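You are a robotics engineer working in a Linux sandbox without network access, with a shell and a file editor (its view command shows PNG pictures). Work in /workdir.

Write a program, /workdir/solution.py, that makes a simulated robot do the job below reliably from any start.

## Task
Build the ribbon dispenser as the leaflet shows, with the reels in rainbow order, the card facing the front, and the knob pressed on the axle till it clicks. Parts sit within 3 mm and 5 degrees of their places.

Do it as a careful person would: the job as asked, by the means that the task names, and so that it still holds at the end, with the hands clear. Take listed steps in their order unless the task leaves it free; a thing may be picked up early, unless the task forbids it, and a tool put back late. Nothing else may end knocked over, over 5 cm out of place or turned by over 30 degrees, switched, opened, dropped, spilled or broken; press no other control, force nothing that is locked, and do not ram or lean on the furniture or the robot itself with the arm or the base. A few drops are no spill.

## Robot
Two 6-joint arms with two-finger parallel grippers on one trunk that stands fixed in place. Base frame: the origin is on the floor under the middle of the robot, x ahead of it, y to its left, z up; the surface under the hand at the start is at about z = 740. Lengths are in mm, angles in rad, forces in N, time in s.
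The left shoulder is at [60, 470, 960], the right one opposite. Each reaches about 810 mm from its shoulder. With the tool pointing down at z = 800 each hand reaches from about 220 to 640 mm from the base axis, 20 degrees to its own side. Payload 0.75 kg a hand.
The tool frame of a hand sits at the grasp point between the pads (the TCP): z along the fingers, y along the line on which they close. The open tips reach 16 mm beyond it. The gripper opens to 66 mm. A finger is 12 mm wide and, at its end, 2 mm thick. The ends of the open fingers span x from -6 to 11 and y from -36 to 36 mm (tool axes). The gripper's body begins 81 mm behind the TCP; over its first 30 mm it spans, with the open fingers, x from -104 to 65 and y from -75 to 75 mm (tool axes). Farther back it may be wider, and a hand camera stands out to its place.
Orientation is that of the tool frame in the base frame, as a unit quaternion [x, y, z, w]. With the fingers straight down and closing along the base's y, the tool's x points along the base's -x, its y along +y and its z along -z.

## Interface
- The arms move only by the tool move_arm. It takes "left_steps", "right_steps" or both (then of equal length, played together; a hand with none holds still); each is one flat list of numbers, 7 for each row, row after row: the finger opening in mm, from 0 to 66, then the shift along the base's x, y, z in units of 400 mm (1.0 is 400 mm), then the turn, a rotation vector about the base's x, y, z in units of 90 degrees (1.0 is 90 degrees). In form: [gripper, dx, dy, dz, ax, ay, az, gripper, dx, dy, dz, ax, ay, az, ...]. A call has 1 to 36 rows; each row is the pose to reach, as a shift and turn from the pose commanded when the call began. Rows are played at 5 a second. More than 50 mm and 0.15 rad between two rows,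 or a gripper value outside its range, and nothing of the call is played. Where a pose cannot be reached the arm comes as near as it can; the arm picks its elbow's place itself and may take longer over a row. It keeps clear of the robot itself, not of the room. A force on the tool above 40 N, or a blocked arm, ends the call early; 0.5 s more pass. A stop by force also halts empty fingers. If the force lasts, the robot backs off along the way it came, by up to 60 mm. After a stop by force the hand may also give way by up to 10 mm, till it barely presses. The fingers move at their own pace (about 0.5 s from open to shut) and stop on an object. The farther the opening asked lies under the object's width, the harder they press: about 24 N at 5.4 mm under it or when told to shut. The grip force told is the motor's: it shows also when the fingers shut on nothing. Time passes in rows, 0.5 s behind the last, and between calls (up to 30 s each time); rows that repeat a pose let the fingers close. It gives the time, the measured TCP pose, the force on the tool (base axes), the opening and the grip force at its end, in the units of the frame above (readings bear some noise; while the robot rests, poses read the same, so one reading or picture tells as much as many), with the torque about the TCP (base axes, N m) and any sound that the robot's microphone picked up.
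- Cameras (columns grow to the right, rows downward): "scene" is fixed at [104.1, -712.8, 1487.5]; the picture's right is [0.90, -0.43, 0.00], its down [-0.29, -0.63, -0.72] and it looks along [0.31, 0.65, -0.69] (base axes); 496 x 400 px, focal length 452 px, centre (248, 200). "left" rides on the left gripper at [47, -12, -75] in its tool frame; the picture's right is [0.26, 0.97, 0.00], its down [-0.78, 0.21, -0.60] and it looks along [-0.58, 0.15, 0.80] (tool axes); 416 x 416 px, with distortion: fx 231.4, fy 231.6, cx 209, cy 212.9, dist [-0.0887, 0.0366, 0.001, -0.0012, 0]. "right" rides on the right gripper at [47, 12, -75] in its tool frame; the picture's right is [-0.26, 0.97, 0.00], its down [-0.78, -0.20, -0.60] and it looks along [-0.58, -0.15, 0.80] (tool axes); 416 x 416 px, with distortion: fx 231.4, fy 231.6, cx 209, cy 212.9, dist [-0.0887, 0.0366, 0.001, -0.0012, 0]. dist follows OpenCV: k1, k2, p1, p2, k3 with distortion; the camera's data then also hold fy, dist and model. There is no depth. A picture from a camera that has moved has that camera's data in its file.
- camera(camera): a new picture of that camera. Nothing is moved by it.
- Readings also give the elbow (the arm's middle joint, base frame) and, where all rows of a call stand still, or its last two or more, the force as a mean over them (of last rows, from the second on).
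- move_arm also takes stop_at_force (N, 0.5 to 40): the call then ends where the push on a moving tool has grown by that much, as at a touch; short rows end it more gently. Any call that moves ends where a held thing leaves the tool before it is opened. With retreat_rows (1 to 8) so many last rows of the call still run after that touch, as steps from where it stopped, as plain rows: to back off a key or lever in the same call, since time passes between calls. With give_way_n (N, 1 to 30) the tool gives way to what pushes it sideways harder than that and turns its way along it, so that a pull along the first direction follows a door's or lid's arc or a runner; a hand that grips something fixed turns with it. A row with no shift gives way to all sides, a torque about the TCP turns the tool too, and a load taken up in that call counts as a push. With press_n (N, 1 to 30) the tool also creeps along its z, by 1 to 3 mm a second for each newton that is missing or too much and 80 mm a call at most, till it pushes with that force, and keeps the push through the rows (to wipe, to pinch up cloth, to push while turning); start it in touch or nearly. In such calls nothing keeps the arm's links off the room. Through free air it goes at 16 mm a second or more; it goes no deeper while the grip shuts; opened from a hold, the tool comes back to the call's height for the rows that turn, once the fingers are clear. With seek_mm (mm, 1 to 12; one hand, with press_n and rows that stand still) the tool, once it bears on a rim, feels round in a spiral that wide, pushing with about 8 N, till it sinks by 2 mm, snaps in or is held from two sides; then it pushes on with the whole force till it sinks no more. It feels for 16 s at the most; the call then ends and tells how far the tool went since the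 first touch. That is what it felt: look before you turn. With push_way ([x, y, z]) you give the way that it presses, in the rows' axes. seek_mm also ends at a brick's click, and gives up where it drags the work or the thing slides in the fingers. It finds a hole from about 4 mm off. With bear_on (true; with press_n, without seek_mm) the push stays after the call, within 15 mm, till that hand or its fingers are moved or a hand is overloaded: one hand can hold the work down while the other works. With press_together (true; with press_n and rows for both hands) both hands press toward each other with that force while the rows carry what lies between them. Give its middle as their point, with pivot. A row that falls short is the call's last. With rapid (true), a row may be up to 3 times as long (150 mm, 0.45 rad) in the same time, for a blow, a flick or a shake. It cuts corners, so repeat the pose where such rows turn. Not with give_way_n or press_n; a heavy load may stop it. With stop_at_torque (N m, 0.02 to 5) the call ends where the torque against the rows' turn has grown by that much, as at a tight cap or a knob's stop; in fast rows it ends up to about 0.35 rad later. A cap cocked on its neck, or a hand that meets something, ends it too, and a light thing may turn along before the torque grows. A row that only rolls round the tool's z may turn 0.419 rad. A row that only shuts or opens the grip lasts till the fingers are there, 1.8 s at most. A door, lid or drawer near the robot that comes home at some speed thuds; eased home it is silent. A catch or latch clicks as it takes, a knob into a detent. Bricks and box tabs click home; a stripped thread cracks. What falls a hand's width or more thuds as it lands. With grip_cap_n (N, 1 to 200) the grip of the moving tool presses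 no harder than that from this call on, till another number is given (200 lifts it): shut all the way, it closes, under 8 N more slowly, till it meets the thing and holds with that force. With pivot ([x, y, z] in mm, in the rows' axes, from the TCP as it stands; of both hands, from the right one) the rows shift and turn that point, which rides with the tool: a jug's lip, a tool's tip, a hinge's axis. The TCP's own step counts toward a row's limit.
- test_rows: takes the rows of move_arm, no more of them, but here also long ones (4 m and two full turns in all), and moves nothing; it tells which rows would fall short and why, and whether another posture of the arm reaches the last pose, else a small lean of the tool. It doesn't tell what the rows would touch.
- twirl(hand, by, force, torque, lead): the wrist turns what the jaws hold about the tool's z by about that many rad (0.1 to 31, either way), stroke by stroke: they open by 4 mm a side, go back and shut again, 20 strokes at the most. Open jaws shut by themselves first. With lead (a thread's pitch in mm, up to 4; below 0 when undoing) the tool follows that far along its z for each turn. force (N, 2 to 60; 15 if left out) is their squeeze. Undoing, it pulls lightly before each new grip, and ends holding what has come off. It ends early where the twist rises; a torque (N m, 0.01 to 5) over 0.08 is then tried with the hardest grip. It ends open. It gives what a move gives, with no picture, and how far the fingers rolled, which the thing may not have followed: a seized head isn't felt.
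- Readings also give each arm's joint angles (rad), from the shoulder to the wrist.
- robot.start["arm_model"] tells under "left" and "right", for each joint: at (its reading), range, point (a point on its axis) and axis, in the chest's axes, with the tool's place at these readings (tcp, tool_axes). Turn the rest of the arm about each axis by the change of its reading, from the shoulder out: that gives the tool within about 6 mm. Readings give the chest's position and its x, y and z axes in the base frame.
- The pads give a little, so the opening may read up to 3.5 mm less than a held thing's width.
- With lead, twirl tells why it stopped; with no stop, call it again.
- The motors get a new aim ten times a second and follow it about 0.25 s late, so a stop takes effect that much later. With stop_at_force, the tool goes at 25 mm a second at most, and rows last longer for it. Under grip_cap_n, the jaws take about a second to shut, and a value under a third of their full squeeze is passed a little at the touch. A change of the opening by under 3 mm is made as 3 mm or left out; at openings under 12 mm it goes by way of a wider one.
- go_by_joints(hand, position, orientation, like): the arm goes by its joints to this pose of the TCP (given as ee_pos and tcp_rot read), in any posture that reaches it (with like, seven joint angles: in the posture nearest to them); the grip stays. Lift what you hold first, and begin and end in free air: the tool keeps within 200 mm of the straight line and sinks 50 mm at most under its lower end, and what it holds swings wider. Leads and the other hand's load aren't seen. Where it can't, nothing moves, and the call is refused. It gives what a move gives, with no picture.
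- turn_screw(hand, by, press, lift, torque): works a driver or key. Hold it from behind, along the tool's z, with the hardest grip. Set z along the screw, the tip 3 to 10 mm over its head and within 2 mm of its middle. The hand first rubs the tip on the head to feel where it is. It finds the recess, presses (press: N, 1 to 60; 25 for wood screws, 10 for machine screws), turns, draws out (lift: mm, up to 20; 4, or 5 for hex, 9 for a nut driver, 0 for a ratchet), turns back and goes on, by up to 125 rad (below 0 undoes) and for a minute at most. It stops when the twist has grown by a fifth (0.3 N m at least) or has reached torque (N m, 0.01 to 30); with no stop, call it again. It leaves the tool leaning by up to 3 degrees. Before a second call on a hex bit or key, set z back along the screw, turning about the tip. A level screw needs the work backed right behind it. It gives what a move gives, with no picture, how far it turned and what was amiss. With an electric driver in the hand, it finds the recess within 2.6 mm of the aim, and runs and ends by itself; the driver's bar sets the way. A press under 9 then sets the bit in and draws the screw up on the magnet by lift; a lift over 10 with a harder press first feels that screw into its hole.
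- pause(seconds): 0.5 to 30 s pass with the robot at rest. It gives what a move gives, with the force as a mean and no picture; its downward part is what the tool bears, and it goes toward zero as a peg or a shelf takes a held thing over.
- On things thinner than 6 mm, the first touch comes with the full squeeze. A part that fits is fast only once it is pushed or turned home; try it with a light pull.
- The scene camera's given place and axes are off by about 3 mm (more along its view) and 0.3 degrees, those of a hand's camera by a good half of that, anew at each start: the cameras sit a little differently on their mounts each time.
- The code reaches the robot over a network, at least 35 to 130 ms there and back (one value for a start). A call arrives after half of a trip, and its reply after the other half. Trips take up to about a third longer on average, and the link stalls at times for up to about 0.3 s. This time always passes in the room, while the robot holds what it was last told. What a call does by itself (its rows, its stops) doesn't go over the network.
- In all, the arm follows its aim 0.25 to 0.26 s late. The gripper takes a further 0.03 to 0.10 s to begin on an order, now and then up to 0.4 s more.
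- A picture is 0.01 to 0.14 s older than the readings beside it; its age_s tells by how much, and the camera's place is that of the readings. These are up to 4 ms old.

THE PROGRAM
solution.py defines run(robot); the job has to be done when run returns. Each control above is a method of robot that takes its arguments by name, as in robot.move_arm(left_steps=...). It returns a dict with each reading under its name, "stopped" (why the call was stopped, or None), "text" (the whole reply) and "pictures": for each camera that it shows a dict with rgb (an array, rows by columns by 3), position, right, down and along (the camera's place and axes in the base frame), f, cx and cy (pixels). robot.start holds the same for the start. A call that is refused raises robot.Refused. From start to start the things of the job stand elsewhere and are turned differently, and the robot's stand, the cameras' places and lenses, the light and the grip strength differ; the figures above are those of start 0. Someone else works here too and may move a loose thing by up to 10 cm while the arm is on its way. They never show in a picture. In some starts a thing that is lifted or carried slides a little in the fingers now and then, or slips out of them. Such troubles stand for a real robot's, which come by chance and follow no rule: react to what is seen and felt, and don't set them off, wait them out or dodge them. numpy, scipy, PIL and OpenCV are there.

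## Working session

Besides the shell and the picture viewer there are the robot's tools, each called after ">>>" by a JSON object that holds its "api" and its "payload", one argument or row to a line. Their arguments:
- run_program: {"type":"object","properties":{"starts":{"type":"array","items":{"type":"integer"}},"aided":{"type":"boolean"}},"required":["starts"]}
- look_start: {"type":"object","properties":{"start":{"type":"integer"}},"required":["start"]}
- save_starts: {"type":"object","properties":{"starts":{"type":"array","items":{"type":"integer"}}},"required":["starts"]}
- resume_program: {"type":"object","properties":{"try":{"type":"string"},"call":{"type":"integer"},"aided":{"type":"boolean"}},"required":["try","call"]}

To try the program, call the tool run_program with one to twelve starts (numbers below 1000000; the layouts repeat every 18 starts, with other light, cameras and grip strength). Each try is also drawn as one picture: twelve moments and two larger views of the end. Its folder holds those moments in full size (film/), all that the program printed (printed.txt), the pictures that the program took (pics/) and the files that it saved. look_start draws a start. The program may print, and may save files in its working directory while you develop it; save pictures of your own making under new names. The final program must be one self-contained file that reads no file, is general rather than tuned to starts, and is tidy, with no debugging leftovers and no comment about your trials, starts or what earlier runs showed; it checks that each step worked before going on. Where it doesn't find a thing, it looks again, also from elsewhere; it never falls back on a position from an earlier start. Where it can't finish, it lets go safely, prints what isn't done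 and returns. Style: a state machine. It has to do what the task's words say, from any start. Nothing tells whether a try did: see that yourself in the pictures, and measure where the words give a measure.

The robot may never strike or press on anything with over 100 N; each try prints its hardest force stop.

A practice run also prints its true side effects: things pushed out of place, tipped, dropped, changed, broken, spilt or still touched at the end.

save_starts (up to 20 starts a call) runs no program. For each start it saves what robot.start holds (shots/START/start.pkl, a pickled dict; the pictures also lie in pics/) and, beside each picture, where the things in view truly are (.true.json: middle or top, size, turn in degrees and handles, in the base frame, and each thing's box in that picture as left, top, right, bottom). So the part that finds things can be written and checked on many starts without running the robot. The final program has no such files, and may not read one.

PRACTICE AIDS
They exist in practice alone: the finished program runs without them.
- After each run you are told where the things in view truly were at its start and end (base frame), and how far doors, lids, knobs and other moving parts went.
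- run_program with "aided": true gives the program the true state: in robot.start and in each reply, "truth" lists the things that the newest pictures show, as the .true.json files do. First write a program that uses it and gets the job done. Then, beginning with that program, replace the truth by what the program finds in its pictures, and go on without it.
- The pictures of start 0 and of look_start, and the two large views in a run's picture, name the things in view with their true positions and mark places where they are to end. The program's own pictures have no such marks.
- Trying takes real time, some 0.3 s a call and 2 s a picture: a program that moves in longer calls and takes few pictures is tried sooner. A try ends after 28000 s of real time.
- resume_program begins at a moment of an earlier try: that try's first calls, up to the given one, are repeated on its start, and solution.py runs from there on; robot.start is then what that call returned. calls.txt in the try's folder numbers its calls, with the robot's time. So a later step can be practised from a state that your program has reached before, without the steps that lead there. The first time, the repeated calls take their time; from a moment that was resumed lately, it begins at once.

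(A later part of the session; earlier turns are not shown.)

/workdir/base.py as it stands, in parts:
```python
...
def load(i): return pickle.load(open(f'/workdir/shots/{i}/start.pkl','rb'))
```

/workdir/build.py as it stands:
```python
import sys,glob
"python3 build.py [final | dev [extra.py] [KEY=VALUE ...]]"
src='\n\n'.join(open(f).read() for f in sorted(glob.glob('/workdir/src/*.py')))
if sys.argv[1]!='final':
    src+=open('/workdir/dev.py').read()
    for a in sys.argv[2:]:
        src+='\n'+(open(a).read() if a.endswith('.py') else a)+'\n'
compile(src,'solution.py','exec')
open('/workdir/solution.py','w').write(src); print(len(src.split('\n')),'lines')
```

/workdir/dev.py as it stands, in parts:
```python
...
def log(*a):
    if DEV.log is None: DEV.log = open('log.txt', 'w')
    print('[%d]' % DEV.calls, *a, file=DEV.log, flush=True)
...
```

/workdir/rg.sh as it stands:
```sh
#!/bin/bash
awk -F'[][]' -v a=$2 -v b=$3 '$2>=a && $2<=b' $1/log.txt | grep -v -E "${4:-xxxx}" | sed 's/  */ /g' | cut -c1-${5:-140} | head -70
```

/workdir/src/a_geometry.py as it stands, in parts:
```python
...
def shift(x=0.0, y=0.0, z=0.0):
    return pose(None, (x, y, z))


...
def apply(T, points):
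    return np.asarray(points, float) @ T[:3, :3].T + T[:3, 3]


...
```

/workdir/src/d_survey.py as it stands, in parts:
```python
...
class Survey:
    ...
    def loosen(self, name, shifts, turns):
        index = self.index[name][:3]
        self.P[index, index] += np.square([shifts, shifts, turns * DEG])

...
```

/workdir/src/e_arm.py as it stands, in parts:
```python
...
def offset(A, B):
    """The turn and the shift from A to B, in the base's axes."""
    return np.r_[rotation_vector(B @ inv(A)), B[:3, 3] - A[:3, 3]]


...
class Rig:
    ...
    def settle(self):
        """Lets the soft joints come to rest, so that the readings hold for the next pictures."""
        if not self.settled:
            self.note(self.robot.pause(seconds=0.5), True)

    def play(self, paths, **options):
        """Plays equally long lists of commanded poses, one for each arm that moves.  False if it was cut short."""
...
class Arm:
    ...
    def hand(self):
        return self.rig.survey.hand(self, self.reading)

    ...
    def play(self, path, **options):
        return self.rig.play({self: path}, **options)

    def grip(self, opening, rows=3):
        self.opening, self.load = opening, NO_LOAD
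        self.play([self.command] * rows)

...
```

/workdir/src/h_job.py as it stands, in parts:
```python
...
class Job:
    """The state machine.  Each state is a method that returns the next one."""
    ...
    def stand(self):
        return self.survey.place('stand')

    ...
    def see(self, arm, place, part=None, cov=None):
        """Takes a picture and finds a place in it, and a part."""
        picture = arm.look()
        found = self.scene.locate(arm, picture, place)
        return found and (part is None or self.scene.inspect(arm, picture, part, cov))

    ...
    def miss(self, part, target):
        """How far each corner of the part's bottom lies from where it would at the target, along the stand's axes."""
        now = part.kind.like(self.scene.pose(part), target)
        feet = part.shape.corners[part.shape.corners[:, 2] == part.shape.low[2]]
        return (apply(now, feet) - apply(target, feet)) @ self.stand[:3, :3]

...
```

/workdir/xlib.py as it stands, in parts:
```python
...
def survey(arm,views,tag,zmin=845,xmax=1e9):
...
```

View /workdir/runs/026_start18/film.png

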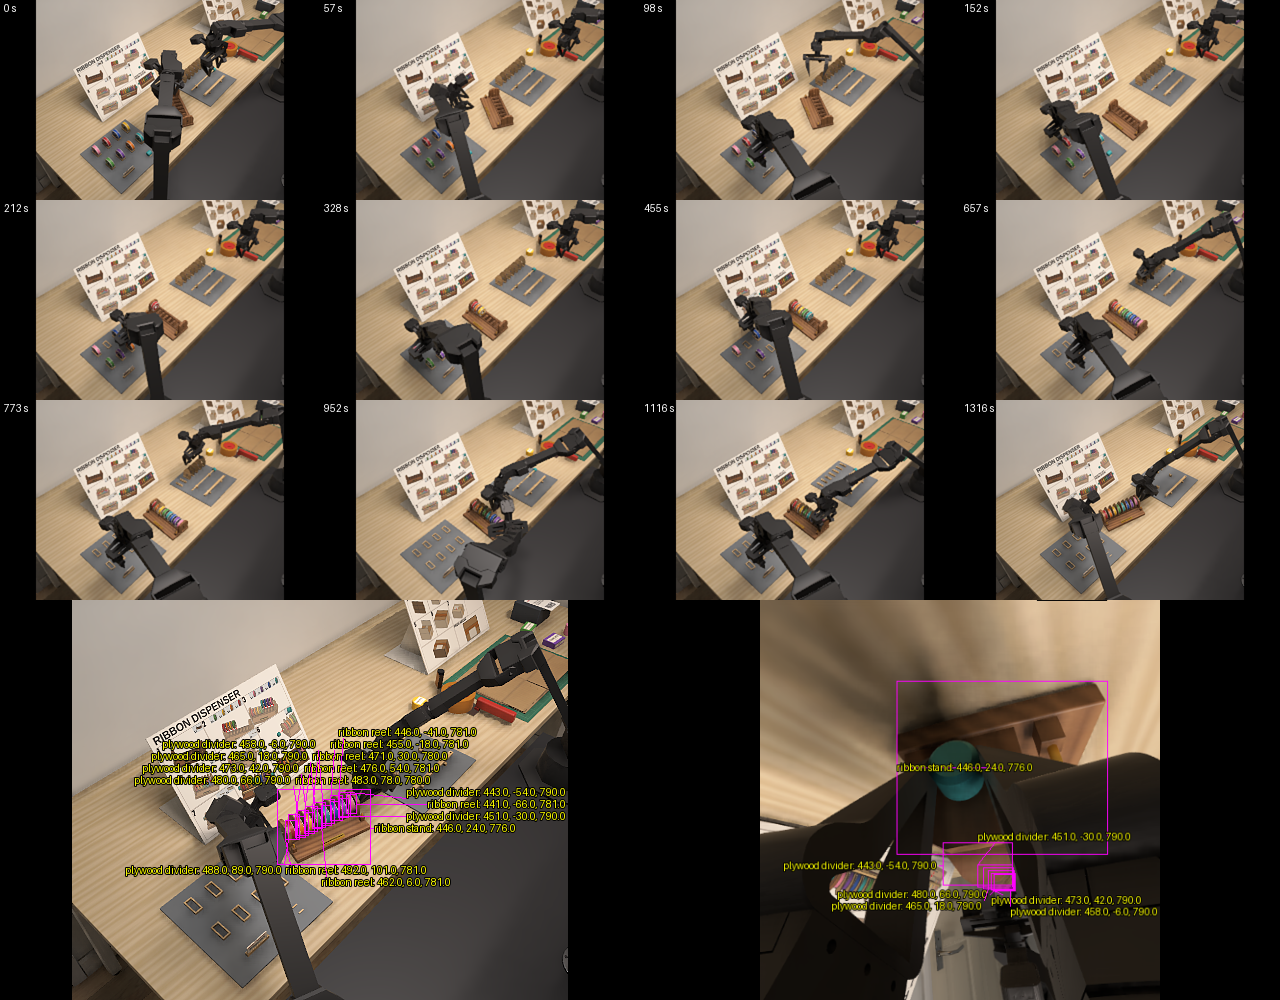

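```bash
cd /workdir && ./rg.sh runs/026_start18 1098 1143 "xxx" 190 | tail -42; tail -3 runs/026_start18/calls.txt | cut -c1-200; python3 build.py dev "RESUME='/workdir/runs/026_start18/ck/1143.pkl'"
```

```text
[1117] fit STAND score 0.84 n 458 moved [-0.6 -0.5 -0. ] r[ 0. -0. -0.4] sd [0.2 0.2 0.3] r[0.1 0.1 0.1] 0.07s
[1117] fit AXLE score 0.79 n 83 moved [1.5 0.3 0.9] r[ 0. -0.8 0.1] sd [0.5 0.2 0.6] r[1.5 0.8 0.7] 0.12s
[1118] glide right by [ 1.6 5.7 -9.1] err [1.3 1.8 1.6] r[ 0.1 -0.1 0.1] lead [1.3 4.9 6.9] F [-3.3 -2.1 3.4] w 65.5
[1120] fit STAND score 0.82 n 455 moved [-0.4 0.2 0.1] r[ 0. 0. -0.] sd [0.2 0.2 0.3] r[0.1 0.1 0.1] 0.07s
[1120] fit AXLE score 0.77 n 83 moved [ 0.2 -0. 0.1] r[ 0. -0.2 -0.1] sd [0.4 0.2 0.5] r[1.5 0.7 0.7] 0.12s
[1121] glide right by [ -1.5 -2. -17.5] err [2.4 3.8 4.5] r[ 0.6 -0.4 0.2] lead [-0.3 2.1 2.9] F [2.6 1. 3.8] w 41.7
[1122] glide right by [-2.4 -3.8 -4.4] err [0. 1.2 0.4] r[-0.1 -0.2 0.2] lead [0.3 1.7 3.4] F [3. 1.6 2.8] w 41.7
[1123] glide right by [-0. -1.2 -4.8] err [0.3 0.6 0.2] r[ 0. -0.3 -0.3] lead [0.1 1.6 3.3] F [3.3 1. 3.8] w 41.7
[1124] glide right by [-0.3 -0.6 -4.5] err [-1.6 -0.2 -1.1] r[-0.4 0.1 0. ] lead [1.8 2. 4.5] F [-2.5 -2.5 2.6] w 41.7
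[1125] glide right by [ 1.6 0.2 -3.3] err [-1.1 1.5 0.7] r[-0.1 -0. 0.3] lead [2.2 0.4 3.2] F [ 0.6 -0.5 3.8] w 41.7
[1126] glide right by [ 1.1 -1.5 -5. ] err [-1.4 1.3 -0.1] r[0.1 0.1 0.3] lead [2.9 0.1 3.8] F [1. 0.9 3.1] w 41.7
[1127] glide right by [ 1.4 -1.3 -4.2] err [-0.9 1. 0.5] r[0.1 0.1 0.3] lead [ 3.1 -0.2 3.2] F [0.3 0.8 3.8] w 41.7
[1128] glide right by [ 0.9 -1. -4.9] err [-0.3 0.2 -0.2] r[0.2 0.2 0.1] lead [2.8 0.2 3.8] F [0.1 1.4 3.8] w 41.7
[1129] grip right 0 -> 20.7 28.2 hand moved [ 0.7 -0.9 -0.7] r[-0.5 -0.3 -0.2]
[1132] fit STAND score 0.69 n 103 moved [ 0.6 -0.1 0.2] r[-0. -0. 0.2] sd [0.3 0.7 0.3] r[0.1 0.1 0.4] 0.16s
[1132] fit STAND score 0.72 n 221 moved [-0.2 -0.1 0.2] r[0.1 0. 0.2] sd [0.2 0.3 0.3] r[0.1 0.1 0.2] 0.17s
[1132] fit KNOB score 0.82 n 54 moved [-0.3 0. 0.1] r[-0. -0.3 0. ] sd [0.3 0.1 0.2] r[0.3 0.4 0.3] 0.02s
[1132] fit KNOB score 0.00 n 0 moved [ 0. -0. 0.] r[ 0. -0. 0.] sd [0.7 0.6 0.6] r[0.7 0.7 0.7] 0.00s
[1133] glide left by [-0.6 -7.5 5.3] err [-2.6 2. -6.2] r[0.1 0.7 0.2] lead [ 4.2 -3.6 10.2] F [-1.8 1.7 1.3] w 21.1
[1133] TIP [-25.1 -3.1 -6.2]
[1134] glide left by [ 1.4 -5.8 6.2] err [-3. 2.3 -5.6] r[0.2 0.7 0.1] lead [ 5.9 -5. 13.2] F [-8.8 4.2 1.2] w 21.1
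[1134] TIP [-21.3 -3.5 -5.6]
[1135] glide left by [ 2.4 -4.2 5.6] err [-2.7 0.7 -4.9] r[ 0.1 0.5 -0. ] lead [ 7.1 -4.6 15.7] F [-4.7 2.5 0. ] w 21.1
[1135] TIP [-17.8 -2.7 -4.9]
[1136] glide left by [ 2.4 -1.6 4.9] err [-0.5 0.3 -3. ] r[ 0. 0.2 -0.1] lead [ 6.3 -4.6 16.5] F [-8.2 3.6 -0.1] w 21.1
[1136] TIP [-17.1 -0.6 -3. ]
[1137] glide left by [ 0.4 -0.7 3. ] err [-0.5 0.3 -2.9] r[ 0.2 0.3 -0.2] lead [ 6.4 -4.6 17.9] F [-5.9 2.8 -0.2] w 21.1
[1137] TIP [-16.6 -0.5 -2.9]
[1138] glide left by [ 0.4 -0.7 2.9] err [ 0.7 0.4 -2.1] r[0.3 0.1 0.1] lead [ 5.4 -4.9 18.3] F [-8. 3.5 -1.6] w 21.1
[1138] TIP [-16.7 0.6 -2.1]
[1139] glide left by [-0.9 -0.9 2.1] err [ 1.2 0.7 -1.6] r[0.3 0.1 0.1] lead [ 4.6 -5.3 18.7] F [-4. 2.6 -1. ] w 21.1
[1139] TIP [-16.6 0.9 -1.6]
[1140] glide left by [-1.3 -1.2 1.6] err [ 1.6 -1.1 -0.8] r[-0.2 -0.1 0.1] lead [ 3.8 -3.9 18.6] F [10.2 -2.6 -1.8] w 21.1
[1140] TIP [-14.5 1.8 -0.8]
[1141] glide left by [-2.5 -1.8 0.8] err [ 0.9 0.7 -1.3] r[-0.2 0. 0. ] lead [ 3.7 -5.3 19.4] F [ 8.9 -2.7 -2.3] w 21.1
[1141] TIP [-12.9 0.6 -1.3] right [114. 21.4 33.8]
[1142] glide left by [-2.2 -4.5 1.3] err [ 0.4 3.2 -2.3] r[0.3 0.5 0.4] lead [ 3.8 -8.1 20.9] F [ 1.9 1.1 -1.8] w 21.1
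[1142] TIP [-11.2 -0.7 -2.3] right [114.2 21.4 33.6]
[1143] glide left by [-1.6 -7. 2.3] err [ 2. 6.6 -2.3] r[0.4 0.2 0.3] lead [ 2. -13. 22.] F [-1.7 6.2 1.1] w 21.1
[1143] TIP [-11. -0.1 -2.2] right [114.2 21.4 33.7]
[1143] ===== press knob t=1316 real 637
[1143] STOP
1141 1314.2 s move_arm
1142 1315.2 s move_arm
1143 1316.2 s move_arm
1761 lines
```

>>> {"api": "resume_program", "payload": {
  "try": "026_start18",
  "call": 1143
}}

```text
start 18: the program ran to its end; ended at 1323 s after 3 calls; force stops 2, the hardest at 40 N; side effects: rb axle is still touched; rb knob is still touched; picture: runs/027_start18/film.png
truly, at the start (base frame, mm): ribbon stand middle [409.0, -47.0, 776.0], turned 149.0 degrees; ribbon reel middle [515.0, 331.0, 772.0], turned 179.0 degrees; ribbon reel middle [419.0, 272.0, 772.0], turned 179.0 degrees; ribbon reel middle [514.0, 211.0, 772.0], turned 179.0 degrees; ribbon reel middle [420.0, 392.0, 772.0], turned 179.0 degrees; ribbon reel middle [419.0, 212.0, 772.0], turned 179.0 degrees; ribbon reel middle [514.0, 271.0, 772.0], turned 179.0 degrees; ribbon reel middle [420.0, 332.0, 772.0], turned 179.0 degrees; ribbon reel middle [515.0, 391.0, 772.0], turned 179.0 degrees; plywood divider middle [525.0, -212.0, 782.0], turned 2.0 degrees; plywood divider middle [526.0, -250.0, 782.0], turned 2.0 degrees; plywood divider middle [528.0, -288.0, 782.0], turned 2.0 degrees; plywood divider middle [529.0, -326.0, 782.0], turned 2.0 degrees; plywood divider middle [530.0, -364.0, 782.0], turned 2.0 degrees; plywood divider middle [532.0, -402.0, 782.0], turned 2.0 degrees; axle rod middle [438.0, -329.0, 763.0], turned -178.0 degrees
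truly, at the end (base frame, mm): ribbon stand middle [458.0, 31.0, 776.0], turned -107.0 degrees; ribbon reel middle [503.0, 108.0, 781.0], turned -18.0 degrees; ribbon reel middle [496.0, 85.0, 781.0], turned -17.0 degrees; ribbon reel middle [488.0, 61.0, 780.0], turned -17.0 degrees; ribbon reel middle [483.0, 37.0, 780.0], turned 163.0 degrees; ribbon reel middle [476.0, 12.0, 780.0], turned 163.0 degrees; ribbon reel middle [467.0, -12.0, 781.0], turned 163.0 degrees; ribbon reel middle [461.0, -35.0, 781.0], turned 163.0 degrees; ribbon reel middle [453.0, -59.0, 781.0], turned 163.0 degrees; plywood divider middle [500.0, 96.0, 790.0], turned 163.0 degrees; plywood divider middle [492.0, 73.0, 790.0], turned 163.0 degrees; plywood divider middle [486.0, 51.0, 790.0], turned 163.0 degrees; plywood divider middle [479.0, 27.0, 790.0], turned 163.0 degrees; plywood divider middle [472.0, 3.0, 790.0], turned 163.0 degrees; plywood divider middle [464.0, -23.0, 790.0], turned 163.0 degrees; plywood divider middle [456.0, -47.0, 790.0], turned 163.0 degrees
calls 1146 sim 1323 s, real 10 s
```

```bash
cd /workdir && cat runs/027_start18/log.txt | cut -c1-600; ls runs/027_start18 runs/027_start18/film | head -30
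```

```text
[1143] ===== press knob t=0 real 0
[1144] REPLY move_arm  | heard: snap
[1144] TIP 12 [-5.9  3.1 -1.7] right [108.8  24.3  32.5] [-2.1, 14.9, 0.7] [-18.4, -22.9, 14.4]
[1145] REPLY move_arm stopped in row 4 (right hand): the force on the tool passed its limit at 40 N (the readings are from | 
[1145] TIP 20 [-7.2  6.1 -1.2] right [105.5  26.1  31.7] [3.6, -1.8, -0.4] [2.0, 0.8, 7.1]
[1146] REPLY move_arm stopped in row 5 (right hand): the force on the tool passed its limit at 40 N (the readings are from | 
[1146] TIP 30 [-11.7  10.   -0.9] right [101.   32.8  31.4] [2.5, -0.7, 1.1] [7.3, 4.8, 2.1]
runs/027_start18:
calls.txt
ck
film
film.png
log.txt
printed.txt
rec.pkl
solution.py

runs/027_start18/film:
00_0s.png
01_57s.png
02_98s.png
03_152s.png
04_212s.png
05_328s.png
06_455s.png
07_657s.png
08_773s.png
09_952s.png
10_1116s.png
11_1323s.png
```

View /workdir/runs/027_start18/film.png

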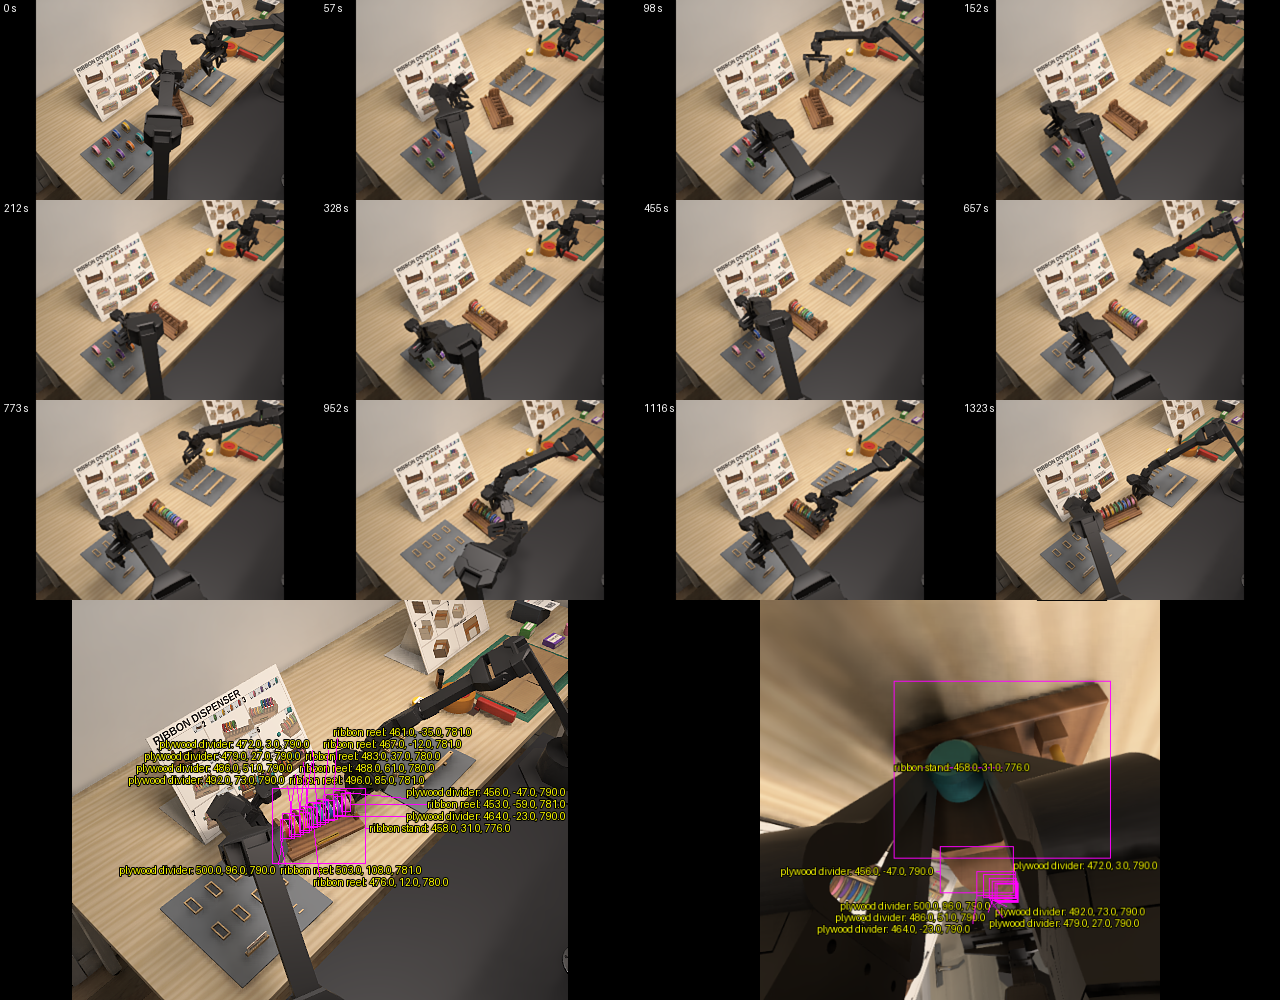

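```bash
cd /workdir && python3 - <<'E'
import pickle
r=pickle.load(open('runs/027_start18/rec.pkl','rb'))
for c in r[:2]: print(c[3]['text'][:1500]); print(c[3].keys()); print('---')
E
cat > tmp/x1.py <<'E'
def _press(self):
    knob, left, right = self.scene.knob, self.left, self.right
    def rep(tag):
        log('TIP', tag, 'knob', self.miss(knob, self.stand @ knob.seat).mean(0), 'right', apply(inv(self.stand), right.hand[:3, 3]), self.rig.reply['left_wrist_force'], self.rig.reply['right_wrist_force'], 'cmd-read', offset(left.reading,left.command)[3:], offset(right.reading,right.command)[3:])
    rep('before')
    for force in (5, 8, 12):
        self.rig.play({left: [left.command] * 12, right: [right.command] * 12}, press_n=force, press_together=True)
        rep(force)
        heard = 'snap' in self.rig.reply['text']
        self.rig.settle(); rep('pause')
        if heard: break
    self.rig.settled=False; self.rig.settle(); rep('pause')
    self.rig.play({left: [left.command] * 3, right: [right.command] * 3}); rep('still')
    right.grip(35); rep('right open')
    left.grip(35); rep('left open')
    self.survey.loosen('stand', 5, 2)
    for arm in self.rig.arms: self.see(arm,'stand')
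    rep('seen')
Job.press=_press; _press.__name__='press'
E
python3 build.py dev tmp/x1.py "RESUME='/workdir/runs/026_start18/ck/1143.pkl'"
```

```text
t: 1319.7
left_ee_pos: [507.9, 137.8, 792.2]
left_tcp_rot: [0.757, 0.563, -0.272, 0.192]
left_wrist_force: [-2.1, 14.9, 0.7]
left_mean force: [-2.74, 12.41, 1.08]
left_ft_torque: [0.08, 0.25, -0.23]
left_grip_width: 21.1
left_finger_force: 28.1
left_joint angles: [0.412, 0.904, 0.0, 1.194, 0.77, 1.114, -1.831]
left_elbow: [309.8, 361.1, 1098.9]
right_ee_pos: [436.9, -91.0, 791.9]
right_tcp_rot: [-0.556, 0.789, 0.14, 0.221]
right_wrist_force: [-18.4, -22.9, 14.4]
right_mean force: [-17.21, -20.41, 13.22]
right_ft_torque: [-0.09, -0.01, 0.01]
right_grip_width: 20.7
right_finger_force: 27.5
right_joint angles: [0.702, 0.621, 0.0, 1.7, 0.616, 0.41, -1.045]
right_elbow: [230.1, -325.9, 1169.0]
left joints allow a turn about the tool's z of: [1.222, -4.887]
right joints allow a turn about the tool's z of: [4.014, -1.92]
chest position: [-0.4, -0.2, 960.0]
chest axes: [[1.0, 0.0, 0.0004], [0.0, 1.0, 0.0001], [-0.0004, -0.0001, 1.0]]
heard: snap
dict_keys(['stopped', 'text', 't', 'left_ee_pos', 'left_tcp_rot', 'left_wrist_force', 'left_mean force', 'left_ft_torque', 'left_grip_width', 'left_finger_force', 'left_joint angles', 'left_elbow', 'right_ee_pos', 'right_tcp_rot', 'right_wrist_force', 'right_mean force', 'right_ft_torque', 'right_grip_width', 'right_finger_force', 'right_joint angles', 'right_elbow', "left joints allow a turn about the tool's z of", "right joints allow a turn about the tool's z of", 'chest position', 'chest axes', 'heard', 'pictures', '_cmd'])
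---
t: 1321.0
left_ee_pos: [510.9, 138.0, 792.7]
left_tcp_rot: [0.759, 0.563, -0.265, 0.193]
left_wrist_force: [3.6, -1.8, -0.4]
left_mean force: [-4.01, 17.29, 1.94]
left_ft_torque: [0.06, -0.2, -0.01]
left_grip_width: 21.1
left_finger_force: 28.5
left_joint angles: [0.414, 0.902, 0.0, 1.189, 0.761, 1.105, -1.827]
left_elbow: [309.8, 361.1, 1098.9]
right_ee_pos: [439.6, -88.0, 791.3]
right_tcp_rot: [-0.556, 0.79, 0.139, 0.218]
right_wrist_force: [2.0, 0.8, 7.1]
right_mean force: [-20.39, -25.1, 14.87]
right_ft_torque: [-0.26, 0.08, 0.0]
right_grip_width: 20.7
right_finger_force: 28.2
right_joint angles: [0.703, 0.635, 0.0, 1.674, 0.586, 0.424, -1.012]
right_elbow: [232.3, -323.9, 1166.0]
left joints allow a turn about the tool's z of: [1.222, -4.887]
right joints allow a turn about the tool's z of: [4.014, -1.92]
chest position: [-0.3, -0.2, 960.0]
chest axes: [[1.0, 0.0, 0.0003], [0.0, 1.0, 0.0001], [-0.0003, -0.0001, 1.0]]
stops so far: 1, the hardest at 40 N
stopped in row 4 (right hand): the force on the tool passed its limit at 40 N (the readings are from after the stop); the commanded pose is now the measured one
dict_keys(['stopped', 'text', 't', 'left_ee_pos', 'left_tcp_rot', 'left_wrist_force', 'left_mean force', 'left_ft_torque', 'left_grip_width', 'left_finger_force', 'left_joint angles', 'left_elbow', 'right_ee_pos', 'right_tcp_rot', 'right_wrist_force', 'right_mean force', 'right_ft_torque', 'right_grip_width', 'right_finger_force', 'right_joint angles', 'right_elbow', "left joints allow a turn about the tool's z of", "right joints allow a turn about the tool's z of", 'chest position', 'chest axes', 'stops so far', 'stopped in row 4 (right hand)', 'pictures', '_cmd'])
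---
1782 lines
```

>>> {"api": "resume_program", "payload": {
  "try": "026_start18",
  "call": 1143
}}

```text
start 18: the program ran to its end; ended at 1335 s after 13 calls; force stops 0; side effects: rb stand is still touched; picture: runs/028_start18/film.png
truly, at the start (base frame, mm): ribbon stand middle [409.0, -47.0, 776.0], turned 149.0 degrees; ribbon reel middle [515.0, 331.0, 772.0], turned 179.0 degrees; ribbon reel middle [419.0, 272.0, 772.0], turned 179.0 degrees; ribbon reel middle [514.0, 211.0, 772.0], turned 179.0 degrees; ribbon reel middle [420.0, 392.0, 772.0], turned 179.0 degrees; ribbon reel middle [419.0, 212.0, 772.0], turned 179.0 degrees; ribbon reel middle [514.0, 271.0, 772.0], turned 179.0 degrees; ribbon reel middle [420.0, 332.0, 772.0], turned 179.0 degrees; ribbon reel middle [515.0, 391.0, 772.0], turned 179.0 degrees; plywood divider middle [525.0, -212.0, 782.0], turned 2.0 degrees; plywood divider middle [526.0, -250.0, 782.0], turned 2.0 degrees; plywood divider middle [528.0, -288.0, 782.0], turned 2.0 degrees; plywood divider middle [529.0, -326.0, 782.0], turned 2.0 degrees; plywood divider middle [530.0, -364.0, 782.0], turned 2.0 degrees; plywood divider middle [532.0, -402.0, 782.0], turned 2.0 degrees; axle rod middle [438.0, -329.0, 763.0], turned -178.0 degrees
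truly, at the end (base frame, mm): ribbon stand middle [449.0, 26.0, 776.0], turned -108.0 degrees; ribbon reel middle [496.0, 103.0, 781.0], turned -19.0 degrees; ribbon reel middle [487.0, 80.0, 780.0], turned -17.0 degrees; ribbon reel middle [479.0, 56.0, 781.0], turned -18.0 degrees; ribbon reel middle [473.0, 32.0, 781.0], turned 162.0 degrees; ribbon reel middle [465.0, 8.0, 781.0], turned 162.0 degrees; ribbon reel middle [458.0, -16.0, 781.0], turned 162.0 degrees; ribbon reel middle [450.0, -39.0, 781.0], turned 162.0 degrees; ribbon reel middle [443.0, -63.0, 780.0], turned 162.0 degrees; plywood divider middle [491.0, 92.0, 790.0], turned 162.0 degrees; plywood divider middle [483.0, 68.0, 790.0], turned 163.0 degrees; plywood divider middle [476.0, 43.0, 790.0], turned 163.0 degrees; plywood divider middle [469.0, 20.0, 790.0], turned 162.0 degrees; plywood divider middle [461.0, -4.0, 790.0], turned 162.0 degrees; plywood divider middle [454.0, -28.0, 790.0], turned 162.0 degrees; plywood divider middle [446.0, -52.0, 790.0], turned 162.0 degrees
calls 1156 sim 1334 s, real 23 s
```

```bash
cd /workdir && cat runs/028_start18/log.txt | cut -c1-220 | sed 's/  */ /g'
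```

```text
[1143] ===== press knob t=0 real 0
[1143] TIP before knob [-11. -0.1 -2.2] right [114.2 21.4 33.7] [-1.7, 6.2, 1.1] [-1.5, -0.6, 6.3] cmd-read [ 2. -13. 22.] [2.3 0.9 4.3]
[1144] TIP 5 knob [-8.9 1.2 -1.7] right [113.7 21.8 33.4] [-1.0, 4.4, -2.5] [-8.8, -9.2, 9.2] cmd-read [ 1.5 -10.5 21.5] [ 1.8 -0.1 4.4]
[1145] TIP pause knob [-3.3 0.1 -1. ] right [113.4 21.8 33.4] [-1.0, 5.4, -2.5] [-9.5, -12.1, 9.3] cmd-read [ 4.1 -5.6 20.8] [ 1.7 -0.4 4.4]
[1146] TIP 8 knob [-4.6 1.8 -0.9] right [112.2 22.6 33.3] [-3.1, 8.6, 0.5] [-14.3, -18.3, 12.1] cmd-read [ 2.3 -6.2 20.7] [ 0.6 -1.6 4.4]
[1147] TIP pause knob [-4.8 2. -0.7] right [112. 22.7 33.3] [-2.5, 9.7, -0.2] [-13.6, -17.7, 11.9] cmd-read [ 2. -6.3 20.5] [ 0.5 -1.8 4.4]
[1148] TIP 12 knob [-5.5 3.7 -0.7] right [109.8 23.7 32.2] [0.1, 11.9, 1.1] [-19.0, -22.8, 15.0] cmd-read [ 0.3 -6.5 20.6] [-1.1 -4. 5.4]
[1149] TIP pause knob [-5.8 3.9 -0.7] right [109.5 23.8 32.2] [-0.3, 13.4, 1.5] [-18.5, -21.8, 13.4] cmd-read [-0. -6.6 20.6] [-1.3 -4.2 5.4]
[1150] TIP pause knob [-6. 4.3 -0.8] right [109.2 23.9 32.2] [-0.2, 12.8, 0.6] [-17.2, -21.8, 14.2] cmd-read [-0.4 -6.7 20.7] [-1.5 -4.4 5.4]
[1151] TIP still knob [-6.2 4.5 -0.8] right [109.3 24.1 32.1] [0.9, 13.5, 0.3] [-15.7, -20.8, 12.8] cmd-read [-0.6 -6.8 20.7] [-1.6 -4.3 5.5]
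[1152] grip right 35 -> 34.7 0.1 hand moved [-0.3 0.9 -5.8] r[-0.1 0.4 -0.1]
[1152] TIP right open knob [-3.5 4. -0.1] right [108.5 23.5 26.3] [-2.6, 11.5, -1.9] [-9.5, -12.3, 3.4] cmd-read [ 0.6 -4.5 20. ] [-1.4 -5.2 11.4]
[1153] grip left 35 -> 34.7 0.1 hand moved [-0.5 -2.3 0.7] r[-0.3 -0.1 -0. ]
[1153] TIP left open knob [-1.2 4.2 0.6] right [108.4 23.5 25.9] [-5.5, 11.4, 0.6] [-7.8, -12.7, 3.5] cmd-read [ 1.1 -2.3 19.3] [-1.5 -5.3 11.8]
[1155] fit STAND score 0.79 n 285 moved [-3.1 2.5 -0.3] r[ 0.1 0. -0.2] sd [0.2 0.4 0.3] r[0.1 0.1 0.3] 0.27s
[1156] fit STAND score 0.61 n 215 moved [ 0.2 -0.4 0.3] r[ 0.1 0. -0. ] sd [0.2 0.3 0.3] r[0.1 0.1 0.2] 0.17s
[1156] TIP seen knob [1.9 1.7 1.2] right [111.3 21.6 26.1] [-5.6, 11.2, -0.4] [-7.2, -12.3, 3.3] cmd-read [ 0.9 -2.3 19.1] [-1.7 -5.3 11.8]
```

```bash
cd /workdir && python3 - <<'E'
import pickle,glob
r=pickle.load(open('runs/028_start18/rec.pkl','rb'))
for c in r[:9]: print(c[0],c[1],c[3].get('t'),c[3].get('heard'),c[3].get('left_mean force'),c[3].get('right_mean force'))
import collections
for f in sorted(glob.glob('runs/*/rec.pkl')):
    r=pickle.load(open(f,'rb'))
    h=[(c[0],c[1],c[3]['heard']) for c in r if len(c)>3 and isinstance(c[3],dict) and c[3].get('heard')]
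    if h: print(f,h[:8])
E
cat runs/028_start18/printed.txt | tail -5
```

```text
1144 move_arm 1319.1 None [-2.07, 9.5, 1.08] [-11.18, -11.89, 9.81]
1145 pause 1320.1 None [-1.26, 6.32, -1.11] [-9.85, -11.34, 8.89]
1146 move_arm 1323.1 None [-2.88, 9.3, -0.39] [-16.02, -18.56, 12.93]
1147 pause 1324.1 None [-3.21, 9.87, -0.14] [-13.95, -17.65, 13.02]
1148 move_arm 1327.1 None [-1.44, 12.34, 0.72] [-19.24, -22.65, 14.46]
1149 pause 1328.1 None [-0.32, 12.74, 0.3] [-18.51, -22.77, 14.01]
1150 pause 1329.2 None [-0.09, 13.01, 0.39] [-17.51, -22.54, 14.03]
1151 move_arm 1330.3 None [-0.13, 12.78, 0.27] [-16.52, -21.69, 13.46]
1152 move_arm 1331.7 None [-1.3, 10.71, -0.49] [-9.66, -12.68, 5.23]
runs/027_start18/rec.pkl [(1144, 'move_arm', 'snap')]
calls 1156 sim 1334 s, real 23 s
```

```bash
cd /workdir && cat > tmp/x1.py <<'E'
def _press(self):
    knob, left, right = self.scene.knob, self.left, self.right
    def rep(tag):
        k=self.miss(knob, self.stand @ knob.seat).mean(0); r=apply(inv(self.stand), right.hand[:3, 3])
        log('TIP', tag, 'dist %.1f'%(r[0]-k[0]), 'knob', k, 'right', r, self.rig.reply['left_wrist_force'], self.rig.reply['right_wrist_force'], self.rig.reply.get('heard'))
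    def push(force, n):
        self.rig.play({left: [left.command] * n, right: [right.command] * n}, press_n=force, press_together=True); rep(force)
    def pull(d):
        way = self.stand[:3, 0] * d
        self.rig.play({left: [shift(*-way) @ left.command] * 3, right: [shift(*way) @ right.command] * 3}); rep('pull')
    rep('before')
    for force in (5, 8, 12):
        push(force, 12)
        self.rig.settle(); rep('pause')
    push(1, 12)
    for k in range(5): pull(3)
    push(12, 20)
    push(15, 12)
    push(1, 12)
    for k in range(5): pull(3)
Job.press=_press; _press.__name__='press'
E
python3 build.py dev tmp/x1.py "RESUME='/workdir/runs/026_start18/ck/1143.pkl'"
```

```text
1784 lines
```

>>> {"api": "resume_program", "payload": {
  "try": "026_start18",
  "call": 1143
}}

```text
start 18: the program ran to its end; ended at 1353 s after 20 calls; force stops 0; side effects: rb axle is still touched; rb knob is still touched; picture: runs/029_start18/film.png
truly, at the start (base frame, mm): ribbon stand middle [409.0, -47.0, 776.0], turned 149.0 degrees; ribbon reel middle [515.0, 331.0, 772.0], turned 179.0 degrees; ribbon reel middle [419.0, 272.0, 772.0], turned 179.0 degrees; ribbon reel middle [514.0, 211.0, 772.0], turned 179.0 degrees; ribbon reel middle [420.0, 392.0, 772.0], turned 179.0 degrees; ribbon reel middle [419.0, 212.0, 772.0], turned 179.0 degrees; ribbon reel middle [514.0, 271.0, 772.0], turned 179.0 degrees; ribbon reel middle [420.0, 332.0, 772.0], turned 179.0 degrees; ribbon reel middle [515.0, 391.0, 772.0], turned 179.0 degrees; plywood divider middle [525.0, -212.0, 782.0], turned 2.0 degrees; plywood divider middle [526.0, -250.0, 782.0], turned 2.0 degrees; plywood divider middle [528.0, -288.0, 782.0], turned 2.0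 degrees; plywood divider middle [529.0, -326.0, 782.0], turned 2.0 degrees; plywood divider middle [530.0, -364.0, 782.0], turned 2.0 degrees; plywood divider middle [532.0, -402.0, 782.0], turned 2.0 degrees; axle rod middle [438.0, -329.0, 763.0], turned -178.0 degrees
truly, at the end (base frame, mm): ribbon stand middle [447.0, 24.0, 776.0], turned -107.0 degrees; ribbon reel middle [494.0, 101.0, 781.0], turned -18.0 degrees; ribbon reel middle [485.0, 78.0, 781.0], turned -17.0 degrees; ribbon reel middle [478.0, 54.0, 781.0], turned -18.0 degrees; ribbon reel middle [471.0, 30.0, 781.0], turned 163.0 degrees; ribbon reel middle [464.0, 6.0, 781.0], turned 162.0 degrees; ribbon reel middle [457.0, -19.0, 781.0], turned 163.0 degrees; ribbon reel middle [448.0, -41.0, 781.0], turned 163.0 degrees; ribbon reel middle [442.0, -66.0, 781.0], turned 163.0 degrees; plywood divider middle [489.0, 89.0, 790.0], turned 162.0 degrees; plywood divider middle [481.0, 66.0, 790.0], turned 163.0 degrees; plywood divider middle [474.0, 41.0, 790.0], turned 163.0 degrees; plywood divider middle [467.0, 18.0, 790.0], turned 163.0 degrees; plywood divider middle [459.0, -6.0, 790.0], turned 163.0 degrees; plywood divider middle [452.0, -30.0, 790.0], turned 163.0 degrees; plywood divider middle [444.0, -54.0, 790.0], turned 162.0 degrees
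calls 1163 sim 1353 s, real 48 s
```

```bash
cd /workdir && cat runs/029_start18/log.txt | cut -c1-220 | sed 's/  */ /g'
```

```text
[1143] ===== press knob t=0 real 0
[1143] TIP before dist 125.2 knob [-11. -0.1 -2.2] right [114.2 21.4 33.7] [-1.7, 6.2, 1.1] [-1.5, -0.6, 6.3] None
[1144] TIP 5 dist 122.6 knob [-8.9 1.2 -1.7] right [113.7 21.8 33.4] [-1.0, 4.4, -2.5] [-8.8, -9.2, 9.2] None
[1145] TIP pause dist 116.7 knob [-3.3 0.1 -1. ] right [113.4 21.8 33.4] [-1.0, 5.4, -2.5] [-9.5, -12.1, 9.3] None
[1146] TIP 8 dist 116.7 knob [-4.6 1.8 -0.9] right [112.2 22.6 33.3] [-3.1, 8.6, 0.5] [-14.3, -18.3, 12.1] None
[1147] TIP pause dist 116.7 knob [-4.8 2. -0.7] right [112. 22.7 33.3] [-2.5, 9.7, -0.2] [-13.6, -17.7, 11.9] None
[1148] TIP 12 dist 115.3 knob [-5.5 3.7 -0.7] right [109.8 23.7 32.2] [0.1, 11.9, 1.1] [-19.0, -22.8, 15.0] None
[1149] TIP pause dist 115.2 knob [-5.8 3.9 -0.7] right [109.5 23.8 32.2] [-0.3, 13.4, 1.5] [-18.5, -21.8, 13.4] None
[1150] TIP 1 dist 115.0 knob [-6. 4.3 -0.5] right [109.1 24. 32.2] [2.8, 7.0, -1.3] [-4.3, -8.7, 9.4] None
[1151] TIP pull dist 114.9 knob [-5.9 4.3 -0.3] right [109. 24. 32.3] [2.2, 5.0, -1.0] [3.0, -0.9, 9.1] None
[1152] TIP pull dist 114.6 knob [-5.4 4.1 0.2] right [109.2 23.9 32.3] [6.3, 2.1, -1.4] [6.9, 3.9, 5.9] None
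[1153] TIP pull dist 114.9 knob [-4.3 3.4 1. ] right [110.6 23.3 32.3] [8.0, -2.3, -2.1] [9.6, 7.6, 2.7] None
[1154] TIP pull dist 115.8 knob [-3.4 1.9 0.7] right [112.3 22.4 32.2] [8.9, -3.7, -2.7] [10.7, 10.0, 2.2] None
[1155] TIP pull dist 120.3 knob [-4.3 1.1 0.5] right [116. 22.3 32.4] [11.0, -6.5, -3.0] [8.7, 9.6, 1.4] None
[1156] TIP 12 dist 113.7 knob [-5.8 4. -1.1] right [107.9 24.9 31.3] [-3.7, 14.7, 0.7] [-14.2, -20.7, 10.3] None
[1157] REPLY move_arm | heard: snap
[1157] TIP 15 dist 112.8 knob [-6.2 5.4 -0.8] right [106.6 25.8 31. ] [-4.6, 18.9, 1.0] [-21.5, -27.3, 14.3] snap
[1158] TIP 1 dist 112.3 knob [-5.5 5.4 -0.1] right [106.8 25.8 31.2] [3.9, 8.2, 0.2] [-3.9, -6.6, 5.8] None
[1159] TIP pull dist 112.2 knob [-5.4 5.2 0. ] right [106.8 25.7 31.2] [7.5, 4.6, -0.7] [1.7, -4.4, 6.9] None
[1160] TIP pull dist 112.0 knob [-5. 4.4 0.3] right [107. 25.6 31.2] [7.0, 2.4, -1.9] [6.5, 2.5, 5.2] None
[1161] TIP pull dist 111.8 knob [-3.9 3.5 0.5] right [108. 24.3 31.3] [9.9, -1.6, -2.5] [9.4, 9.1, 2.2] None
[1162] TIP pull dist 111.9 knob [-2.1 1.7 0.2] right [109.8 22.7 31.3] [9.9, -4.3, -2.4] [10.5, 10.8, 0.8] None
[1163] TIP pull dist 111.8 knob [-0.4 0.3 0.3] right [111.4 21.4 31.6] [7.0, -6.0, -3.6] [11.0, 12.3, -0.3] None
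```

```bash
cd /workdir && ./rg.sh runs/026_start18 1078 1116 "xxx" 170 | tail -48
```

```text
[1078] fit STAND score 0.93 n 807 moved [-0.4 0.7 0.1] r[ 0. 0. -0.] sd [0.2 0.2 0.3] r[0.1 0.1 0.2] 0.08s
[1078] SEATED axle left [[81 9]]
[1078] ===== choose knob t=1243 real 595
[1078] ===== take knob t=1243 real 595
[1079] travel right [ 260. -400. 990.] margin 80 err [ 1.9 2.8 -3. ] r[0.1 0.7 0.3]
[1081] travel left [336.4 230.4 815.4] margin 59 err [-0.8 -0.7 0.3] r[ 0.2 -0.2 -0.3]
[1083] fit LEFT_MAT score 0.94 n 281 moved [ 0.3 1.1 -0. ] r[-0. 0. 0.] sd [0.4 0.2 0.3] r[0.1 0.1 0.1] 0.02s
[1083] fit KNOB score 0.94 n 81 moved [-0.5 -0. 0.5] r[-0. 0.1 0.1] sd [0.4 0.2 0.5] r[1.5 0.5 0.5] 0.02s
[1084] glide left by [ 2.2 0.6 -17.6] err [-2.7 0.6 -0.7] r[ 0.1 0.5 -0.3] lead [3.4 0.2 0.5] F [-1.3 0.1 4. ] w 65.9
[1086] fit LEFT_MAT score 0.95 n 287 moved [0. 0.2 0.1] r[ 0. 0. -0.] sd [0.4 0.2 0.3] r[0.1 0.1 0.1] 0.02s
[1086] fit KNOB score 0.93 n 84 moved [-0. -0. -0.] r[ 0. 0. -0.] sd [0.4 0.1 0.4] r[1.5 0.5 0.5] 0.01s
[1087] glide left by [ 2.7 -0.7 -15.2] err [-1. 0.9 -1.1] r[-0.1 0.1 -0. ] lead [ 3.9 -0.4 1.2] F [-2.9 0.5 4.4] w 42.1
[1088] glide left by [ 1. -0.9 -5. ] err [-0.9 0.6 -0.4] r[-0.1 0.3 0.2] lead [ 4.5 -0.8 1.3] F [-4.6 2.1 5.2] w 42.1
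[1089] glide left by [ 0.9 -0.6 -4.6] err [-1.2 1.1 -0.9] r[-0. 0.3 0.3] lead [ 5.2 -1.6 2. ] F [-5.5 3.6 3. ] w 42.1
[1090] glide left by [ 1.2 -1.1 -4.1] err [-0.7 0.9 -1.1] r[0. 0.3 0.4] lead [ 5.3 -1.8 2.6] F [-4.2 2.3 4. ] w 42.1
[1091] glide left by [ 0.7 -0.9 -3.9] err [-0. 0.5 0.6] r[0.1 0.3 0.4] lead [ 5. -1.9 1.3] F [-5.6 2.3 4.1] w 42.1
[1092] glide left by [ 0. -0.5 -5.6] err [0.5 0.1 0.4] r[ 0.2 -0.3 -0. ] lead [ 4.6 -1.7 1.2] F [-4.4 3.2 5.1] w 42.1
[1093] grip left 0 -> 21.1 27.9 hand moved [-0.1 -0.2 -0.3] r[-0. 0. -0.4]
[1094] glide left by [ 0. 0. 10.] err [ 3.5 -0.8 1.1] r[ 0. -0.6 0.2] lead [ 7. -2.9 12.6] F [ 2.9 0. -6.4] w 21.1
[1095] glide left by [-3.5 0.8 13.9] err [ 3.9 -1.4 1.4] r[-0.1 -0.7 -0.2] lead [ 4.1 -1.7 11.6] F [ 5.9 -2.5 -7.3] w 21.1
[1096] glide left by [-3.9 1.4 3.6] err [ 0.3 -0.7 -0.5] r[ 0.1 0.1 -0.2] lead [ 4.8 -1.4 12.4] F [ 3.9 -1.8 -7.2] w 21.1
[1098] fit KNOB score 0.82 n 54 moved [ 0.2 0.1 -0.5] r[-0. -0. 0.1] sd [0.4 0.1 0.2] r[0.4 0.5 0.3] 0.01s
[1098] ===== choose knob t=1266 real 603
[1098] ===== mount_knob knob t=1266 real 603
[1099] travel left [514.9 155.1 817.7] margin 56 err [-3.9 1.2 -7.7] r[0.5 0.8 0.1]
[1100] travel right [355.4 74.6 918.3] margin 77 err [-0.2 -6.4 -9.7] r[-1.3 0.2 -0.6]
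[1102] fit STAND score 0.80 n 449 moved [ 0.4 1.1 -0. ] r[ 0. -0. 0.1] sd [0.3 0.4 0.4] r[0.1 0.1 0.2] 0.19s
[1102] fit KNOB score 0.82 n 45 moved [1.3 0.1 1.1] r[0. 1.4 0.2] sd [0.6 0.6 0.5] r[0.7 2.2 0.7] 0.02s
[1104] fit STAND score 0.89 n 252 moved [ 0.9 -1.3 0.3] r[ 0. -0. 0.1] sd [0.3 0.5 0.3] r[0.1 0.1 0.3] 0.05s
[1104] fit STAND score 0.80 n 434 moved [-0. 0.8 0.4] r[ 0.1 0. -0. ] sd [0.3 0.4 0.3] r[0.1 0.1 0.2] 0.19s
[1104] fit KNOB score 0.89 n 54 moved [-1.3 0. -1.2] r[-0. -1. 0.] sd [0.3 0.1 0.2] r[0.3 0.4 0.3] 0.10s
[1104] fit KNOB score 0.84 n 45 moved [ 0.5 0.4 -0. ] r[-0. 0.1 0.1] sd [0.4 0.5 0.3] r[0.7 0.7 0.6] 0.01s
[1105] glide left by [ 2.3 -1.6 -8. ] err [ 0.6 -1.2 3.8] r[ 0.1 -0.2 -0.2] lead [3.1 0.2 3.8] F [ 1.4 -0.1 3.8] w 21.1
[1106] glide left by [ -0.6 1.2 -11.8] err [ 1.1 -0.1 1.6] r[ 0.1 -0.3 -0.2] lead [ 2.5 -0.3 3.8] F [ 2.9 -0.9 4.2] w 21.1
[1107] glide left by [-1.1 0.1 -9.6] err [ 0.3 -0.1 1.1] r[-0.1 0.1 -0.1] lead [ 2.6 -0.3 3.3] F [ 0.9 -0.5 3.3] w 21.1
[1108] glide left by [-0.3 0.1 -9.1] err [ 0.2 -0.1 0.6] r[-0.1 0.2 0.1] lead [ 2.6 -0.3 3.1] F [ 1.1 -1.2 2.7] w 21.1
[1109] glide left by [-3.3 -9.4 -0.6] err [ 1.7 2.2 -1.2] r[-0. -0.2 0. ] lead [ 1.1 -2.5 4.5] F [ 3.4 -0.1 1.7] w 21.1
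[1112] fit STAND score 0.83 n 111 moved [-0. 0. 0.3] r[-0. -0. -0.] sd [0.3 0.5 0.3] r[0.1 0.1 0.3] 0.04s
[1112] fit STAND score 0.82 n 442 moved [-0.2 0.1 0.2] r[0. 0. 0.] sd [0.3 0.3 0.3] r[0.1 0.1 0.2] 0.06s
[1112] fit KNOB score 0.87 n 54 moved [-0.5 -0. 0.1] r[ 0. -0.6 0. ] sd [0.3 0.1 0.2] r[0.3 0.4 0.3] 0.02s
[1112] fit KNOB score 0.74 n 46 moved [ 0.4 0.2 -0.1] r[-0. 0.2 0.1] sd [0.4 0.5 0.4] r[0.7 0.7 0.6] 0.12s
[1113] travel right [ 260. -400. 990.] margin 80 err [ 1.6 1.6 -3.4] r[-0.6 0.5 0.1]
[1115] travel right [432. -97.4 835.1] margin 57 err [-3. -6.7 -8.4] r[-0.7 1. -0.2]
```

```bash
cd /workdir && cat > tmp/x1.py <<'E'
def _press(self):
    knob, left, right = self.scene.knob, self.left, self.right
    def rep(tag):
        k=self.miss(knob, self.stand @ knob.seat).mean(0); r=apply(inv(self.stand), right.hand[:3, 3])
        log('TIP', tag, 'dist %.1f'%(r[0]-k[0]), 'knob', k, 'right', r, self.rig.reply['left_wrist_force'], self.rig.reply['right_wrist_force'], self.rig.reply.get('heard'))
    def push(force, n):
        self.rig.play({left: [left.command] * n}, press_n=force, push_way=self.stand[:3,0].tolist()); rep(force)
    def pull(d):
        way = self.stand[:3, 0] * d
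        self.rig.play({left: [shift(*-way) @ left.command] * 3, right: [shift(*way) @ right.command] * 3}); rep('pull')
    rep('before')
    for force in (12, 15, 18, 22, 26):
        push(force, 15)
        if self.rig.reply.get('heard'): break
    self.rig.settle(); rep('pause')
    for k in range(5): pull(3)
Job.press=_press; _press.__name__='press'
E
python3 build.py dev tmp/x1.py "RESUME='/workdir/runs/026_start18/ck/1143.pkl'"
```

```text
1780 lines
```

>>> {"api": "resume_program", "payload": {
  "try": "026_start18",
  "call": 1143
}}

```text
start 18: the program ran to its end; ended at 1327 s after 7 calls; force stops 0; side effects: rb axle is still touched; rb knob is still touched; picture: runs/030_start18/film.png
truly, at the start (base frame, mm): ribbon stand middle [409.0, -47.0, 776.0], turned 149.0 degrees; ribbon reel middle [515.0, 331.0, 772.0], turned 179.0 degrees; ribbon reel middle [419.0, 272.0, 772.0], turned 179.0 degrees; ribbon reel middle [514.0, 211.0, 772.0], turned 179.0 degrees; ribbon reel middle [420.0, 392.0, 772.0], turned 179.0 degrees; ribbon reel middle [419.0, 212.0, 772.0], turned 179.0 degrees; ribbon reel middle [514.0, 271.0, 772.0], turned 179.0 degrees; ribbon reel middle [420.0, 332.0, 772.0], turned 179.0 degrees; ribbon reel middle [515.0, 391.0, 772.0], turned 179.0 degrees; plywood divider middle [525.0, -212.0, 782.0], turned 2.0 degrees; plywood divider middle [526.0, -250.0, 782.0], turned 2.0 degrees; plywood divider middle [528.0, -288.0, 782.0], turned 2.0 degrees; plywood divider middle [529.0, -326.0, 782.0], turned 2.0 degrees; plywood divider middle [530.0, -364.0, 782.0], turned 2.0 degrees; plywood divider middle [532.0, -402.0, 782.0], turned 2.0 degrees; axle rod middle [438.0, -329.0, 763.0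], turned -178.0 degrees
truly, at the end (base frame, mm): ribbon stand middle [444.0, 16.0, 776.0], turned -108.0 degrees; ribbon reel middle [491.0, 93.0, 781.0], turned -19.0 degrees; ribbon reel middle [482.0, 70.0, 781.0], turned -17.0 degrees; ribbon reel middle [474.0, 46.0, 781.0], turned -17.0 degrees; ribbon reel middle [469.0, 22.0, 781.0], turned 161.0 degrees; ribbon reel middle [460.0, -2.0, 781.0], turned 160.0 degrees; ribbon reel middle [453.0, -26.0, 781.0], turned 161.0 degrees; ribbon reel middle [445.0, -49.0, 780.0], turned 162.0 degrees; ribbon reel middle [438.0, -73.0, 780.0], turned 161.0 degrees; plywood divider middle [487.0, 81.0, 791.0], turned 162.0 degrees; plywood divider middle [479.0, 58.0, 791.0], turned 162.0 degrees; plywood divider middle [471.0, 33.0, 791.0], turned 162.0 degrees; plywood divider middle [464.0, 10.0, 791.0], turned 162.0 degrees; plywood divider middle [456.0, -14.0, 791.0], turned 162.0 degrees; plywood divider middle [449.0, -38.0, 791.0], turned 162.0 degrees; plywood divider middle [441.0, -62.0, 791.0], turned 162.0 degrees
calls 1150 sim 1326 s, real 15 s
```

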